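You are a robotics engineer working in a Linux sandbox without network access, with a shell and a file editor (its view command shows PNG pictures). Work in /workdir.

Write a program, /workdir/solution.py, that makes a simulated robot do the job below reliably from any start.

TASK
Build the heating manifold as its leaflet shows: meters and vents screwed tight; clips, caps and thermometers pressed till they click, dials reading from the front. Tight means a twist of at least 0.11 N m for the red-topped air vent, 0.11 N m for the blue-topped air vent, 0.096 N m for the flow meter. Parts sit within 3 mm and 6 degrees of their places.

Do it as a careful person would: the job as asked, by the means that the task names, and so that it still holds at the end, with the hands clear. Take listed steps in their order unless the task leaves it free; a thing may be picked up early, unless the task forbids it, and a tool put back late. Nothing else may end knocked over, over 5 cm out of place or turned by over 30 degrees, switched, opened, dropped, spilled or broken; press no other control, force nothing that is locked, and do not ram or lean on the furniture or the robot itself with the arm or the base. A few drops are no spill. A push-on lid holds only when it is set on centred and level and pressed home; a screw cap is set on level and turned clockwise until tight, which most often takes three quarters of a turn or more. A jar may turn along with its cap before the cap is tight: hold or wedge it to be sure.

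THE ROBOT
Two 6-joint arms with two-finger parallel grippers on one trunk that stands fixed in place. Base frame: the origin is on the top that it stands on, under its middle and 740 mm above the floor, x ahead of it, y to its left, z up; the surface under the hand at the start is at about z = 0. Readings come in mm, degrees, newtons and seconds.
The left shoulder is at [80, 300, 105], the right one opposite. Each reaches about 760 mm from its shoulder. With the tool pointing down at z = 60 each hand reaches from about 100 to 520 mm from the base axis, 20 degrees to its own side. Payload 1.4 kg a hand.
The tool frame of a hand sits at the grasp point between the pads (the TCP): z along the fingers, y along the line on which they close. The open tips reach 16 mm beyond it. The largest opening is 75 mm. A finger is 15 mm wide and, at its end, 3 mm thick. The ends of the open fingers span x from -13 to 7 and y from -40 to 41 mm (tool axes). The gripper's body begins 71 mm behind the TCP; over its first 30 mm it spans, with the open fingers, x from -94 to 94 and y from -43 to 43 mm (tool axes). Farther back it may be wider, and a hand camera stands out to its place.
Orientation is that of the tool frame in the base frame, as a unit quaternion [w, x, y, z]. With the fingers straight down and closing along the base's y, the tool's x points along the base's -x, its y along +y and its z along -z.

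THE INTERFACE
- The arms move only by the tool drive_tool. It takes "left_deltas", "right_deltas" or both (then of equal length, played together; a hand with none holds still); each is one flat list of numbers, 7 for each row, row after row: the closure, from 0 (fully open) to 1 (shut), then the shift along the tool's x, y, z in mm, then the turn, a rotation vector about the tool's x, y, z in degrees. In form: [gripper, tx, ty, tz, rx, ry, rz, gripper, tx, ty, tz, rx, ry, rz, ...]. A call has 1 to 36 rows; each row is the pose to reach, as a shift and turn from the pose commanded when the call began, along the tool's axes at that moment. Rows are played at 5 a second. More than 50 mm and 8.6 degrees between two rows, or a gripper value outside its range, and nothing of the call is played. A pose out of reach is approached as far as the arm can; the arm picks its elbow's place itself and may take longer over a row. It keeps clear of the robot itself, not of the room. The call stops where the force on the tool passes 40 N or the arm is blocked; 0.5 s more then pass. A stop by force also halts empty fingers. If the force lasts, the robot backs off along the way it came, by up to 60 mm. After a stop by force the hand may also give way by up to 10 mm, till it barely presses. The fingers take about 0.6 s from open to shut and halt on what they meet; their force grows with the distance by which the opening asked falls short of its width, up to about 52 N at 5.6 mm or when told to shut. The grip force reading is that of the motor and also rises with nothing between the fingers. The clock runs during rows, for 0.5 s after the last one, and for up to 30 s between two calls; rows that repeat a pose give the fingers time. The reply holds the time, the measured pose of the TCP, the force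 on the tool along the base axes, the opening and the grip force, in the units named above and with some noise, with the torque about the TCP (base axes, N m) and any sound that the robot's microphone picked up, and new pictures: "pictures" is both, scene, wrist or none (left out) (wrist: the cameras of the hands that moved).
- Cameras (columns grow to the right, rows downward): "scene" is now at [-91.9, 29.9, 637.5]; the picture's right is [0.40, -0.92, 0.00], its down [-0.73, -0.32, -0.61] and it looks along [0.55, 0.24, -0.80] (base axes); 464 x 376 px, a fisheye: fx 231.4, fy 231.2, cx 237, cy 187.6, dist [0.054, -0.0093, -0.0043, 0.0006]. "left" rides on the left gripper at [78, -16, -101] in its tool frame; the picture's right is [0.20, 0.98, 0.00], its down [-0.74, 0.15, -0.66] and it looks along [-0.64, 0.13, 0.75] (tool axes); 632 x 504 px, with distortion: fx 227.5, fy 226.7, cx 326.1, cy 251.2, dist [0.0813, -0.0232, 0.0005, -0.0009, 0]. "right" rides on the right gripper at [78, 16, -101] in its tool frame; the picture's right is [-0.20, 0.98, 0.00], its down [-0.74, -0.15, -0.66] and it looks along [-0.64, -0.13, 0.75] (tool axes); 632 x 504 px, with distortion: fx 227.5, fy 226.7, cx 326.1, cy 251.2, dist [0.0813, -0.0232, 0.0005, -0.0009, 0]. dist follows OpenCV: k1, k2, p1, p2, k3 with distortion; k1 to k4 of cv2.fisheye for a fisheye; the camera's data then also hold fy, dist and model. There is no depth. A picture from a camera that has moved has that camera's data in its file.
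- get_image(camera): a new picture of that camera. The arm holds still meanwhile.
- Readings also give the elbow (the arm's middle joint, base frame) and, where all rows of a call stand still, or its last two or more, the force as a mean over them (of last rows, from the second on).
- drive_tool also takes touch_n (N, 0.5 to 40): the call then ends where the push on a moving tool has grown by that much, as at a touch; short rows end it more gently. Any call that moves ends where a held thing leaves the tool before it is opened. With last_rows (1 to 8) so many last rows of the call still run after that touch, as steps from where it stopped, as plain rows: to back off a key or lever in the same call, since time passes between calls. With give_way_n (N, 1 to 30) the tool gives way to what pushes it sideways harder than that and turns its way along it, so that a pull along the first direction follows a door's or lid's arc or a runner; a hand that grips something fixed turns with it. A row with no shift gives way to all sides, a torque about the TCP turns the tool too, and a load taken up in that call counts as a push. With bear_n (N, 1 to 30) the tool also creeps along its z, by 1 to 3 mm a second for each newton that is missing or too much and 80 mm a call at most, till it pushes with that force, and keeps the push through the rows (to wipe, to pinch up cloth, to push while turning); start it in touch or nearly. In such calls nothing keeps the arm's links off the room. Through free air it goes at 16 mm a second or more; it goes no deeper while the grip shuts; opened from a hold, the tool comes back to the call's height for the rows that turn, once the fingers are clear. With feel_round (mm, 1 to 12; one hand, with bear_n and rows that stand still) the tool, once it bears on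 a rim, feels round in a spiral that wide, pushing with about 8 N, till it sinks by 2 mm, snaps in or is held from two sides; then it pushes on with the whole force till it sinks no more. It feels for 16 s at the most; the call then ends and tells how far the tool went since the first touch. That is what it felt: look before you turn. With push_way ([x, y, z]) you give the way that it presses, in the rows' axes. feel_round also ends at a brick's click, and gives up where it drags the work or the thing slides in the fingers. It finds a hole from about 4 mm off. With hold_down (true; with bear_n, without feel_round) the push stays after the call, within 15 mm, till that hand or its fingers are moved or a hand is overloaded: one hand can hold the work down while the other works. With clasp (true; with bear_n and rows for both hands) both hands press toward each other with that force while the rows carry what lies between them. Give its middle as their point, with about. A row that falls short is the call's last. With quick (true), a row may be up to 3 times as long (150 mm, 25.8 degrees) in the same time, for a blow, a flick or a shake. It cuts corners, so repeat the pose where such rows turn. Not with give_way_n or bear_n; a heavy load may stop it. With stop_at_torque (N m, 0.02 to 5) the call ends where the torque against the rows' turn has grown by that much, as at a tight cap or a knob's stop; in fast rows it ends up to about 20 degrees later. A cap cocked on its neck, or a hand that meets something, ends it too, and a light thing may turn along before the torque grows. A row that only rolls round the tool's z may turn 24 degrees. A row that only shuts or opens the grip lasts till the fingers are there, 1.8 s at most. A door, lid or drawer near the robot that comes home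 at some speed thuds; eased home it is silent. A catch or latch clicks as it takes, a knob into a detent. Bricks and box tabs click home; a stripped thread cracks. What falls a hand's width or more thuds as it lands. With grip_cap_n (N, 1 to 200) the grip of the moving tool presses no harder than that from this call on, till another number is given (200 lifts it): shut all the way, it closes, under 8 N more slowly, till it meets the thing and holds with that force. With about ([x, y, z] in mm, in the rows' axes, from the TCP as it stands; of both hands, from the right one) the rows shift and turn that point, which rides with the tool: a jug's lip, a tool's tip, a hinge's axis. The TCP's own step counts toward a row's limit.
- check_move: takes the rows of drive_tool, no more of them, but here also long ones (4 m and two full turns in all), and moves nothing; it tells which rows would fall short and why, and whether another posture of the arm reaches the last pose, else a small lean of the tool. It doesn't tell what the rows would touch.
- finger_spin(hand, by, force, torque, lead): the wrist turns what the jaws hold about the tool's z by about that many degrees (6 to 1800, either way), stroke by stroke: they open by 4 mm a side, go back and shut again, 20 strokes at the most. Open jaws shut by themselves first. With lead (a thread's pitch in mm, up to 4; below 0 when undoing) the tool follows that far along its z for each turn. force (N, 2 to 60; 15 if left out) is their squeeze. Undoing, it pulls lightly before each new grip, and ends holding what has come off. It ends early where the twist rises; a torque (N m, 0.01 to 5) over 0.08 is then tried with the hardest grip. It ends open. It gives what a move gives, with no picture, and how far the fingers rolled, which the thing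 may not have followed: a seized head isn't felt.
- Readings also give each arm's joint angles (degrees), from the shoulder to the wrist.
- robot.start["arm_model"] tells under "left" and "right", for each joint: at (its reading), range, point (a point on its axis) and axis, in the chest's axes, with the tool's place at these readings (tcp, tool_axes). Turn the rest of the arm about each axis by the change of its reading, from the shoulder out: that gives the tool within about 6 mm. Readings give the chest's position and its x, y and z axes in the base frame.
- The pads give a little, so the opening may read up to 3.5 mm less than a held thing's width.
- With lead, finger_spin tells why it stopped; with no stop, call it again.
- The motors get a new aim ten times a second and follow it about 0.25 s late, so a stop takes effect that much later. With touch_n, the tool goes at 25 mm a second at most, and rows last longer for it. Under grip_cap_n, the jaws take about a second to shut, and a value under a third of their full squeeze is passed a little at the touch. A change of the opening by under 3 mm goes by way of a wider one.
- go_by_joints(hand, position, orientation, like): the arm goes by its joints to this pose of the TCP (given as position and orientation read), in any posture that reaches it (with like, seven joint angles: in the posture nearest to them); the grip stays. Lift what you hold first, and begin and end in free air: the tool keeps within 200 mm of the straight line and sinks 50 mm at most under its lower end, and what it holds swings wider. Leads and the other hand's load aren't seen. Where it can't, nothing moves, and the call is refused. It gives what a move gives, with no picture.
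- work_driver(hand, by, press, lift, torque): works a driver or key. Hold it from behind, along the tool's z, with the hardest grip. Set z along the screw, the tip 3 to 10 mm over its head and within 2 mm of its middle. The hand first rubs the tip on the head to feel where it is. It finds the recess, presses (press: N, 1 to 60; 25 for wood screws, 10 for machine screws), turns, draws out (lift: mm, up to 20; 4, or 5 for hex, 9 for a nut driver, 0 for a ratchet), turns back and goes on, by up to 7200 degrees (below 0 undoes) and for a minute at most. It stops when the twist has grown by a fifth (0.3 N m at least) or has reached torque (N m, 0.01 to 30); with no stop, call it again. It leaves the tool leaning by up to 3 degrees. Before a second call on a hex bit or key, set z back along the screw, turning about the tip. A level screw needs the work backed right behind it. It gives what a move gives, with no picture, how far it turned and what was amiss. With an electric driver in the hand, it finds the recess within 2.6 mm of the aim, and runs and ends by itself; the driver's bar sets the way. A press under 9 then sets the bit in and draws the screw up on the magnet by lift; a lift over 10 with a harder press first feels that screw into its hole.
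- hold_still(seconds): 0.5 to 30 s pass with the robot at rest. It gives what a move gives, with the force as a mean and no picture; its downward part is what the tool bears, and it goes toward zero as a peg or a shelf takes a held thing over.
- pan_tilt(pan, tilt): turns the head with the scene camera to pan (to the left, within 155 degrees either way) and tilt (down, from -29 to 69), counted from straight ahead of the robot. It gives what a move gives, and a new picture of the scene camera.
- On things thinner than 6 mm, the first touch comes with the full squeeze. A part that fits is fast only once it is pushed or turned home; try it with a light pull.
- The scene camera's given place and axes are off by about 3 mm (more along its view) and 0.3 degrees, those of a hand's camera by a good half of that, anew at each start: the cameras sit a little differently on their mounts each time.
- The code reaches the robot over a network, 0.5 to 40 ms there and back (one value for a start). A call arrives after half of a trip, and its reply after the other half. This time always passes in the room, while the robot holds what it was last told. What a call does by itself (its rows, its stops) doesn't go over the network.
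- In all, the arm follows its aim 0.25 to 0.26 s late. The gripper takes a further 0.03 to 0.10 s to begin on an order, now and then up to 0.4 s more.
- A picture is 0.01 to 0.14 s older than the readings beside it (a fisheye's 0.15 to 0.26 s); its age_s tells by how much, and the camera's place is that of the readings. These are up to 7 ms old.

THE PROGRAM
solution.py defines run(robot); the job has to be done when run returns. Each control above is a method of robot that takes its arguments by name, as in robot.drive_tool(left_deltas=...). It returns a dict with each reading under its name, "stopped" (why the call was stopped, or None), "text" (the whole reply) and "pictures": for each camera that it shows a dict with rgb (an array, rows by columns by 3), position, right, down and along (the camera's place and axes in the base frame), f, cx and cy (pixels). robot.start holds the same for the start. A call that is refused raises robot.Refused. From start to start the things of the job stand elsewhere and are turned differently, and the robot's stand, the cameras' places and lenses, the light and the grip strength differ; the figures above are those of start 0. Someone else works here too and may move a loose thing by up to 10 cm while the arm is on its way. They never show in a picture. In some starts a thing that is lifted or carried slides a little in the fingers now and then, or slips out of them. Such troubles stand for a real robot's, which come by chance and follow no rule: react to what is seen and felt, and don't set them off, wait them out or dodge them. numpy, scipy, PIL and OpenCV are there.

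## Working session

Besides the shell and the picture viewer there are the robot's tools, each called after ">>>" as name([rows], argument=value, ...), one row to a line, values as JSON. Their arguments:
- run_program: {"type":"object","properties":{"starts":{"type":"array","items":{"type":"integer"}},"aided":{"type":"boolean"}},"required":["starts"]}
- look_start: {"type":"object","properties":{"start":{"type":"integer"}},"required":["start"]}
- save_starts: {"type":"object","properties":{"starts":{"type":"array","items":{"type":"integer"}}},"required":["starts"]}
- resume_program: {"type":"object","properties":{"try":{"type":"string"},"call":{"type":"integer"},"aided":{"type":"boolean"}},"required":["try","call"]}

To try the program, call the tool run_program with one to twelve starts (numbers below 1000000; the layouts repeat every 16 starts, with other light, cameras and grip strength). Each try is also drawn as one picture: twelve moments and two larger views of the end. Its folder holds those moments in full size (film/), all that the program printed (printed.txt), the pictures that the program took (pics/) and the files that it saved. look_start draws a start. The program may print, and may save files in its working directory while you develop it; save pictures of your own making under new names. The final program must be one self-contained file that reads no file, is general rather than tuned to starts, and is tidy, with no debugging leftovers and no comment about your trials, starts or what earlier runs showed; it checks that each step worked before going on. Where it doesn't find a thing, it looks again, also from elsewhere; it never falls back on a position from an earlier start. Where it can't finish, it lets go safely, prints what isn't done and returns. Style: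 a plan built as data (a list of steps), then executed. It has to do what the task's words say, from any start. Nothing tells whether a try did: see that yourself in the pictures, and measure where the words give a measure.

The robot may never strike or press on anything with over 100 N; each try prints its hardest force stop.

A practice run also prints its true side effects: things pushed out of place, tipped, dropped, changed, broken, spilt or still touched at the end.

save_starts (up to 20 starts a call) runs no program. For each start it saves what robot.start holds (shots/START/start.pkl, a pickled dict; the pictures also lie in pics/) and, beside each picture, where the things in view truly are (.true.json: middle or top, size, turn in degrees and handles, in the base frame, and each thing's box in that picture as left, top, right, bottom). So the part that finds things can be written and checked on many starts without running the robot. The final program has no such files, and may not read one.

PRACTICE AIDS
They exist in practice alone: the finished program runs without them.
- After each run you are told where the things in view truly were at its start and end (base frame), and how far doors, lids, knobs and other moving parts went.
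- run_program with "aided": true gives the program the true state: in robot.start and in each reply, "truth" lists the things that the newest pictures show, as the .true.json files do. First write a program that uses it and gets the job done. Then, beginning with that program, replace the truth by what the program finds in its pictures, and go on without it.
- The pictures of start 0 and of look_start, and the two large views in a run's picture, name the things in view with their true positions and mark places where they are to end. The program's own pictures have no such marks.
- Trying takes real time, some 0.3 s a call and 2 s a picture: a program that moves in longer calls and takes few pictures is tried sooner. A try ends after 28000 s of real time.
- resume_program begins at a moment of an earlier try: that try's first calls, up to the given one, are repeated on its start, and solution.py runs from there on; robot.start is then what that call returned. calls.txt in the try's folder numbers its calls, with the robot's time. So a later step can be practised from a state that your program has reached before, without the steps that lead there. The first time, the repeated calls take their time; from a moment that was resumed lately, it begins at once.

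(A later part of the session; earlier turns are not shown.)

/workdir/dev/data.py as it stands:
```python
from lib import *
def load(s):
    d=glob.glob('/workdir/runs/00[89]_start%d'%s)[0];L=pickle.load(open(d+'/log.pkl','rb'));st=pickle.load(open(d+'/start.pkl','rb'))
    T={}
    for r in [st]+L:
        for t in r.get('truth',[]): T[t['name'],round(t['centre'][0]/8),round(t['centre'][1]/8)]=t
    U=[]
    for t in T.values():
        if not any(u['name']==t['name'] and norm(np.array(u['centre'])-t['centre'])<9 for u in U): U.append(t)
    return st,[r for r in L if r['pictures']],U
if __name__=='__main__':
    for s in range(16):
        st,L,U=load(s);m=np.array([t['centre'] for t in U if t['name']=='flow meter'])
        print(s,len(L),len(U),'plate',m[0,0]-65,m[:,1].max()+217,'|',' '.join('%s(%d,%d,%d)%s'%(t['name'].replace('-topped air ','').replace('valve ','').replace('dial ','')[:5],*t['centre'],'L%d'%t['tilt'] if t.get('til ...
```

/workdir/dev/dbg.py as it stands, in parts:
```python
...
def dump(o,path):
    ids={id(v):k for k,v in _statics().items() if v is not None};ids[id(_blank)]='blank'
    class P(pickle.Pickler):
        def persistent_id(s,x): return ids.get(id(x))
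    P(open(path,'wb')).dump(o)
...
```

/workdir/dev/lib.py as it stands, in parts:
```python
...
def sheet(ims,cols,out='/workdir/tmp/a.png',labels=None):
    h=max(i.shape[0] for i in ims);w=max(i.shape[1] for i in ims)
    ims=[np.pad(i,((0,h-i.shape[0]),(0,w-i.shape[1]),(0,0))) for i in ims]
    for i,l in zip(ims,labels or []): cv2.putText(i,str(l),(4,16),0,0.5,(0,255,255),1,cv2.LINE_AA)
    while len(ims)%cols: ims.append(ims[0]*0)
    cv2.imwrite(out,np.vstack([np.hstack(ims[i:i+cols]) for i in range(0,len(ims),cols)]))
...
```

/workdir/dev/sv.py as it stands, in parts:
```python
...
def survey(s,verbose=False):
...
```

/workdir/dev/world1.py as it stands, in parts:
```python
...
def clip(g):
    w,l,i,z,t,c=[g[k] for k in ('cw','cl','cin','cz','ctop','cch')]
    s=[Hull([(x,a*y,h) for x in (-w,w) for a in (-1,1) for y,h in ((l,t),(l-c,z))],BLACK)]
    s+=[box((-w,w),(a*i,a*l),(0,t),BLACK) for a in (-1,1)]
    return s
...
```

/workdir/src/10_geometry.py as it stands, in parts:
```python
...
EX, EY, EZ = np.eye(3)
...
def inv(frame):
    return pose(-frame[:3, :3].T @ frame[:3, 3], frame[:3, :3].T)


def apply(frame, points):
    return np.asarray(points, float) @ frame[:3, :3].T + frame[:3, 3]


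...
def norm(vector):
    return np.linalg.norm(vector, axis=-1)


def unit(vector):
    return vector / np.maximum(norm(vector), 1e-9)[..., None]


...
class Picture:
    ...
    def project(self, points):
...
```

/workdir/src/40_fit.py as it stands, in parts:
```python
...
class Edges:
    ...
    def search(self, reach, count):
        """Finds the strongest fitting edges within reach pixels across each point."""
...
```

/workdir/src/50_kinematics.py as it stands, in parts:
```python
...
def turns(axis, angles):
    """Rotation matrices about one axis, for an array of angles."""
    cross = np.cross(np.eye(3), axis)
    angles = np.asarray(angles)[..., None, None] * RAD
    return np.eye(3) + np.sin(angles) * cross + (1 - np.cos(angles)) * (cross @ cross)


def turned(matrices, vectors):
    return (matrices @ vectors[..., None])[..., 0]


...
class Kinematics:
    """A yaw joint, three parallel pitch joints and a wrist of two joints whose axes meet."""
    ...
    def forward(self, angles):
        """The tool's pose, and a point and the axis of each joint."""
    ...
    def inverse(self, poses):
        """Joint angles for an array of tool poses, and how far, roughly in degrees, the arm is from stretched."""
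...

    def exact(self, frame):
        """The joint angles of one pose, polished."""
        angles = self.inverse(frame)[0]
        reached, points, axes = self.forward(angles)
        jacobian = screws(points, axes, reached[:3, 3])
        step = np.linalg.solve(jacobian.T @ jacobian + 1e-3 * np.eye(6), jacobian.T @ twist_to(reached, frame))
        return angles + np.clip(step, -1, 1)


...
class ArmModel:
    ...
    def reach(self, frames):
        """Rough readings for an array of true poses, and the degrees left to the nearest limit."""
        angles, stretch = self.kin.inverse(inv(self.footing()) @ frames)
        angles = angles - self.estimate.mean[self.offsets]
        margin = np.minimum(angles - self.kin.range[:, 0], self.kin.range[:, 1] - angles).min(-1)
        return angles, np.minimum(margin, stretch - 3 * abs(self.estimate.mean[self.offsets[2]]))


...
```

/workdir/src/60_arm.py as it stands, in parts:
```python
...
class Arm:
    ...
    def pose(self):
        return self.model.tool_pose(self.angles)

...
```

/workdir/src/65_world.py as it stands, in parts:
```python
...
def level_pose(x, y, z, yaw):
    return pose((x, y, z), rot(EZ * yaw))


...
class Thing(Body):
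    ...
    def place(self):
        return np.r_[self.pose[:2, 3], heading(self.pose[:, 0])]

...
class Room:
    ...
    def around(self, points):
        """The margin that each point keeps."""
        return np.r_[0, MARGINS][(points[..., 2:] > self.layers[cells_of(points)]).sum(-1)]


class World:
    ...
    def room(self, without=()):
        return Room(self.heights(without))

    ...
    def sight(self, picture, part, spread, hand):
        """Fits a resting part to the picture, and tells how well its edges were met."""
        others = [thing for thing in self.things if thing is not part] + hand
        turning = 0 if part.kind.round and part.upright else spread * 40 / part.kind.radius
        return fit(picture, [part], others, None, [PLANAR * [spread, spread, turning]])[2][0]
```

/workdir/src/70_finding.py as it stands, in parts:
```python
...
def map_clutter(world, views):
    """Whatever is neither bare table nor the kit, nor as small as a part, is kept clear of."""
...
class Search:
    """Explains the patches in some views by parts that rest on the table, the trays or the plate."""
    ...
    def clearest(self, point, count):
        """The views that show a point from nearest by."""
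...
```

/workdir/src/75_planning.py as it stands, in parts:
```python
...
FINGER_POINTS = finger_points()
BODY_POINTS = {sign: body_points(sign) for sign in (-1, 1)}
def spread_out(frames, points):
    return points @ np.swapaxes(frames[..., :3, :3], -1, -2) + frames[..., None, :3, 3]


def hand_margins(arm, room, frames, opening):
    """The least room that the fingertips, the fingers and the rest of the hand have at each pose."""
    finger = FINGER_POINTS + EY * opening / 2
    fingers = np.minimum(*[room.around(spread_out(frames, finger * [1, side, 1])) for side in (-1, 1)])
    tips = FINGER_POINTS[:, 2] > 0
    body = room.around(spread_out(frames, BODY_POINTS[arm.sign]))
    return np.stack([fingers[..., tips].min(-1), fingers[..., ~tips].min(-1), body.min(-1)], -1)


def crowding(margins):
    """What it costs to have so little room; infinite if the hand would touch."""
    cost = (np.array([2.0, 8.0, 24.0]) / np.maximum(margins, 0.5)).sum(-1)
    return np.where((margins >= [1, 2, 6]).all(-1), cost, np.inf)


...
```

```bash
cd /workdir; export OMP_NUM_THREADS=1 OPENBLAS_NUM_THREADS=1; cat > dev/cm1.py <<'E'
from lib import *
import re
out,am,ch=pickle.load(open('/workdir/runs/016_start4/cm.pkl','rb'))
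K=Kinematics({'arm_model':am,'chest position':ch},'left')
rows=[]
def seg(P,a,b):
    t=np.clip((P-a)@(b-a)/((b-a)@(b-a)),0,1);return norm(P-a-t[:,None]*(b-a))
for az,z,tilt,roll,fr,txt in out:
    m=re.search(r'short: row ([\d, ]+)',txt);bad=set(map(int,re.findall(r'\d+',m.group(1)))) if m else set()
    fr=np.array(fr);q,st=K.inverse(fr);mar=np.minimum(np.minimum(q-K.range[:,0],K.range[:,1]-q).min(-1),st)
    for i,(T,a) in enumerate(zip(fr,q)):
        if mar[i]>1.5: rows.append((az,z,tilt,roll,i,i+1 in bad,T,a))
pickle.dump(rows,open('/workdir/tmp/cm.pkl','wb'))
if __name__=='__main__':
  last=None
  for az,z,tilt,roll,i,b,T,a in rows:
    key=az,z,tilt,roll
    if b and key!=last and z!=60 and az!=-70:
        last=key;pts=K.forward(a)[1];P=apply(T,BODY_POINTS[1]);P=np.vstack([P,apply(T,FINGER_POINTS+EY*37),apply(T,(FINGER_POINTS+EY*37)*[1,-1,1])])
        d0=seg(P,K.base,pts[1]);d1=seg(P,pts[1],pts[2]);d2=seg(P,np.zeros(3),EZ*600.)
        print(az,z,tilt,roll,'r%d'%norm(T[:2,3]-K.base[:2]),'base %d upper %d mast %d'%(d0.min(),d1.min(),d2.min()),'q',a.round().astype(int),'el %d'%pts[2][2])
E
python dev/cm1.py | cut -c1-100
```

```text
0 20 0 0 r160 base 46 upper 46 mast 294 q [  0 -10 138  52  90   0] el 364
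0 20 0 -50 r110 base 39 upper 39 mast 263 q [ 14 -26 149  57  90 -36] el 341
0 20 0 50 r100 base 42 upper 42 mast 241 q [-15 -29 150  59  90  35] el 335
0 20 0 -95 r120 base 42 upper 45 mast 238 q [ 21 -32 151  60  90 -74] el 329
0 20 0 95 r120 base 42 upper 45 mast 277 q [-21 -32 151  60  90  74] el 329
0 20 20 0 r190 base 41 upper 41 mast 292 q [  0 -24 148  37  90   0] el 345
0 20 20 -50 r150 base 42 upper 42 mast 276 q [ 16 -39 155  45  95 -35] el 309
0 20 20 50 r110 base 23 upper 23 mast 227 q [-23 -52 158  55  82  28] el 266
0 20 20 -95 r130 base 41 upper 42 mast 234 q [ 32 -53 161  55 101 -64] el 263
0 20 20 95 r130 base 40 upper 42 mast 257 q [-32 -53 161  55  79  64] el 263
0 20 45 0 r180 base 21 upper 49 mast 280 q [  0 -61 167  28  90   0] el 233
0 20 45 -50 r170 base 42 upper 45 mast 253 q [ 25 -66 170  35 107 -32] el 210
0 20 45 50 r160 base 34 upper 38 mast 234 q [-28 -71 170  40  70  29] el 191
0 20 45 -95 r150 base 13 upper 12 mast 229 q [ 56 -74 173  52 126 -49] el 175
0 20 45 95 r150 base 13 upper 12 mast 243 q [-56 -74 173  52  54  49] el 175
0 20 70 -50 r120 base 5 upper 5 mast 218 q [128  -5 173  72 138 107] el 367
0 20 70 50 r120 base 5 upper 6 mast 213 q [-128   -5  173   72   42 -107] el 367
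0 20 70 -95 r130 base 8 upper 9 mast 220 q [122  11 173  51 143  56] el 363
0 20 70 95 r130 base 8 upper 9 mast 221 q [-122   11  173   51   37  -56] el 363
0 110 0 -95 r100 base 38 upper 38 mast 230 q [ 25 -38 133  85  90 -70] el 311
0 110 0 95 r110 base 48 upper 48 mast 271 q [-22 -36 133  84  90  73] el 318
0 110 20 0 r140 base 52 upper 35 mast 275 q [  0 -40 134  66  90   0] el 307
0 110 20 -50 r100 base 41 upper 40 mast 241 q [ 26 -51 137  76  99 -25] el 269
0 110 20 50 r100 base 41 upper 41 mast 223 q [-26 -51 137  76  81  26] el 269
0 110 20 -95 r120 base 45 upper 45 mast 230 q [ 36 -52 140  76 102 -60] el 265
0 110 20 95 r120 base 45 upper 45 mast 251 q [-36 -52 140  76  78  60] el 265
0 110 45 0 r210 base 45 upper 45 mast 291 q [  0 -49 145  39  90   0] el 278
0 110 45 -50 r150 base 48 upper 43 mast 245 q [ 33 -66 148  57 113 -25] el 213
0 110 45 50 r140 base 51 upper 51 mast 225 q [-38 -67 148  61  64  21] el 206
0 110 45 -95 r140 base 43 upper 43 mast 226 q [ 66 -65 151  72 130 -37] el 215
0 110 45 95 r150 base 50 upper 50 mast 243 q [-56 -67 152  65  54  49] el 209
0 110 70 0 r200 base 43 upper 47 mast 277 q [  0 -84 164  30  90   0] el 133
0 110 70 -50 r160 base 35 upper 31 mast 233 q [ 68 -84 161  57 151  -9] el 133
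0 110 70 50 r150 base 32 upper 20 mast 223 q [-84 -70 158  77  21 -23] el 194
0 110 70 -95 r210 base 45 upper 45 mast 234 q [ 40 -84 173  26 127 -79] el 131
0 110 70 95 r210 base 45 upper 45 mast 260 q [-40 -84 173  26  53  79] el 131
-101 20 0 0 r302 base 188 upper 164 mast 38 q [ 82  20 105  55  90   0] el 352
-101 20 0 -90 r305 base 226 upper 221 mast 23 q [ 87  13 115  52  90 -82] el 362
-101 20 0 90 r300 base 220 upper 219 mast 3 q [ 78  12 116  52  90  82] el 363
-101 20 20 0 r302 base 153 upper 153 mast 38 q [ 82   3 126  31  90   0] el 368
-101 20 20 -90 r305 base 208 upper 192 mast 23 q [ 89  -3 136  27  93 -81] el 368
-101 20 20 90 r304 base 206 upper 191 mast 14 q [ 70  -3 136  27  87  81] el 368
-101 20 45 0 r302 base 142 upper 148 mast 38 q [ 82 -15 152  -2  90   0] el 360
-101 20 45 -90 r310 base 133 upper 133 mast 41 q [ 88 -13 159 -11  99 -81] el 362
-101 20 45 90 r300 base 124 upper 124 mast 39 q [ 78 -16 161 -10  80  80] el 359
-101 20 70 -90 r335 base 125 upper 126 mast 93 q [ 77  19 173 -81 103 -85] el 354
-101 110 0 0 r299 base 206 upper 145 mast 1 q [90 16 90 74 90  0] el 358
-101 110 0 -90 r300 base 229 upper 210 mast 5 q [ 94   7 101  72  90 -82] el 366
-101 110 0 90 r299 base 229 upper 209 mast 2 q [ 82   7 101  72  90  82] el 367
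-101 110 20 0 r300 base 171 upper 154 mast 9 q [ 88  -3 110  52  90   0] el 368
-101 110 20 -90 r300 base 206 upper 206 mast 4 q [ 96 -10 121  50  93 -80] el 364
-101 110 20 90 r299 base 206 upper 206 mast 3 q [ 80 -11 121  50  87  80] el 364
-101 110 45 0 r299 base 131 upper 131 mast 1 q [ 90 -24 136  23  90   0] el 345
-101 110 45 -90 r300 base 171 upper 164 mast 5 q [100 -29 146  20 100 -80] el 334
-101 110 45 90 r301 base 171 upper 165 mast 23 q [ 82 -29 145  20  81  80] el 335
-101 110 70 0 r299 base 124 upper 124 mast 14 q [ 90 -41 161 -10  90   0] el 304
-101 110 70 -90 r300 base 97 upper 97 mast 13 q [109 -37 170 -22 106 -84] el 315
-101 110 70 90 r301 base 98 upper 98 mast 23 q [ 79 -37 170 -22  74  84] el 316
```

```bash
cd /workdir; export OMP_NUM_THREADS=1 OPENBLAS_NUM_THREADS=1; python - <<'E'
s=open('/workdir/src/50_kinematics.py').read()
s=s.replace('''    def exact(self, frame):''','''    def skeleton(self, angles):
        """The shoulder, the elbow and the forearm's end for an array of joint angles."""
        change, across = angles - self.at, self.axes[1]
        upper, fore = np.diff(self.points[1:4], axis=0)
        elbow = self.points[1] + turns(across, change[..., 1]) @ upper
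        end = elbow + turns(across, change[..., 1] + change[..., 2]) @ fore
        yaw = turns(self.axes[0], change[..., 0])
        return [turned(yaw, point - self.base) + self.base for point in (self.points[1] + 0 * elbow, elbow, end)]

    def exact(self, frame):''')
open('/workdir/src/50_kinematics.py','w').write(s)
s=open('/workdir/src/75_planning.py').read()
old=s[s.index('def hand_margins'):s.index('def crowding')]
s=s.replace(old,'''def segment_distance(points, start, end):
    way = (end - start)[..., None, :]
    along = np.clip(((points - start[..., None, :]) * way).sum(-1) / (way * way).sum(-1), 0, 1)
    return norm(points - start[..., None, :] - along[..., None] * way)


def hand_margins(arm, room, frames, opening):
    """The least room that the fingertips, the fingers and the rest of the arm have at each pose."""
    finger = FINGER_POINTS + EY * opening / 2
    fingers = np.minimum(*[room.around(spread_out(frames, finger * [1, side, 1])) for side in (-1, 1)])
    tips = FINGER_POINTS[:, 2] > 0
    points = spread_out(frames, BODY_POINTS[arm.sign])
    shoulder, elbow, end = arm.kin.skeleton(arm.model.reach(frames)[0])
    own = np.minimum(segment_distance(points[..., ::2, :], shoulder, elbow),
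                     segment_distance(points[..., ::2, :], shoulder * 0 + arm.kin.base, shoulder)).min(-1) - 56
    across = unit(np.cross(end - shoulder, EZ))
    forearm = np.stack([elbow + (end - elbow) * t + across * y - EZ * 40 for t in (0, 0.4, 0.7, 1) for y in (-35, 0, 35)], -2)
    body = np.minimum(room.around(np.concatenate([points, forearm], -2)).min(-1), own)
    return np.stack([fingers[..., tips].min(-1), fingers[..., ~tips].min(-1), body], -1)


''')
open('/workdir/src/75_planning.py','w').write(s)
E
cat > tmp/v.py <<'E'
import sys;sys.path.insert(0,'/workdir/dev')
from cm1 import *
fr=np.array([r[6] for r in rows]);q=np.array([r[7] for r in rows]);bad=np.array([r[5] for r in rows]);az=np.array([r[0] for r in rows])
P=spread_out(fr,BODY_POINTS[1]);sh,el,en=K.skeleton(q);print(abs(K.forward(q[5])[1][1:4]-[sh[5],el[5],en[5]]).max())
own=np.minimum(segment_distance(P[:,::2],sh,el),segment_distance(P[:,::2],sh*0+K.base,sh)).min(-1)
mast=np.minimum(norm(P[...,:2]).min(-1),norm(fr[:,:2,3]))
k=bad&(mast>75);o=np.argsort(-own*k)[:12]
for i in o: print(rows[i][:5],own[i].round(),mast[i].round(),q[i].round())
print('ok rows with own<56',((~bad)&(own<56)).sum(),'of',(~bad).sum(), 'mast bad max',mast[bad&(own>62)&(az==-101)].round())
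E
python tmp/v.py | cut -c1-200 | head -24
```

```text
5.684341886080802e-14
(-101, 20, 70, -90, 14) 126.0 94.0 [ 77.  19. 173. -81. 103. -85.]
(-70, 20, -30, -90, 29) 107.0 76.0 [ 82.   5. 132.  72.  84. -80.]
(-70, 20, -30, 90, 29) 107.0 77.0 [ 58.   5. 132.  72.  96.  80.]
(-70, 20, 0, -90, 26) 98.0 87.0 [ 85. -20. 145.  55.  90. -75.]
(-70, 20, -30, -90, 30) 97.0 82.0 [ 82.   3. 134.  72.  84. -79.]
(-70, 20, -30, 90, 30) 97.0 83.0 [ 58.   3. 134.  72.  96.  79.]
(-70, 20, 20, -90, 24) 93.0 91.0 [ 90. -36. 156.  41.  97. -71.]
(-70, 20, 20, 90, 24) 92.0 102.0 [ 50. -36. 156.  41.  83.  71.]
(-70, 20, 45, 0, 17) 91.0 115.0 [ 70. -31. 161.   5.  90.   0.]
(-70, 20, 0, -90, 27) 88.0 93.0 [ 86. -22. 147.  56.  90. -74.]
(-70, 20, 0, 90, 27) 88.0 101.0 [ 54. -22. 147.  56.  90.  74.]
(-70, 20, -30, -90, 31) 87.0 88.0 [ 83.   1. 137.  72.  84. -79.]
ok rows with own<56 82 of 3463 mast bad max [55. 46. 36. 27. 17.  8.  6.  4. 24. 15.  5.  7.  5.  6.  5.  2.  5.  7.  4.  8.  3.  6.  5.  6. 55. 46. 36. 26. 17.  8.  8.  7. 24. 15.  6.  4.  5.  8.  6.
 15.  5.  4.  3.  8.  3. 12. 14. 15. 55. 46. 36. 26. 16.  7.  4.  4. 41. 33. 24. 14.  7. 10. 13. 17. 19. 20. 21. 22. 40. 38. 30. 94. 46. 36. 27. 17.  8.  6.  4.  5.  7.
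  5.  6.  5.  2.  5.  7.  8.  3.  6.  5.  6. 46. 36. 26. 17.  8.  8.  7.  6.  4.  5.  8.  6.  2.  4.  6.  4.  3.  8.  3. 12. 14. 15. 46. 36. 26. 16.  7.  4.  4.  7. 10.
 13. 17. 19. 20. 21. 22. 40. 38. 30. 46. 41. 37. 36. 36. 30. 17.  8.  6.  4.  5.  6.  5.  2.  5.  7.  3.  6.  5.  6. 26. 17.  8.  8.  7.  5.  8.  6.  2.  4.  6.  3. 12.
 14. 15. 16.  7.  4.  4. 13. 17. 19. 20. 21. 22. 30. 37. 36. 36. 30. 50. 40. 30. 30.]
```

```bash
cd /workdir; export OMP_NUM_THREADS=1 OPENBLAS_NUM_THREADS=1; cat > tmp/v.py <<'E'
import sys;sys.path.insert(0,'/workdir/dev')
from sv import *
ims=[]
def face(pic,T,sc=6):
    X,Y=np.meshgrid(np.arange(-21,21,1/sc),np.arange(21,-21,-1/sc));px=pic.project(apply(T,np.dstack([X,Y,X*0+33]))).astype(np.float32)
    return cv2.remap(pic.rgb[:,:,::-1].copy(),px,None,cv2.INTER_CUBIC)
for s in (3,5,9,12):
    H,scenes,views,T=survey(s);W=H.world;G=W.plate.pose@inv(T.plate.pose);map_clutter(W,scenes+views);S=Search(W,views)
    for p in T.parts[:2]:
        p.pose=G@p.pose
        for v in S.clearest(p.middle,2):
            W.sight(v.picture,p,2,v.robot);q=level_pose(*p.pose[:3,3],W.trays[0].place()[2]-90);ims.append(face(v.picture,q))
sheet(ims,6)
E
python tmp/v.py
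```

```text
(no output)
```

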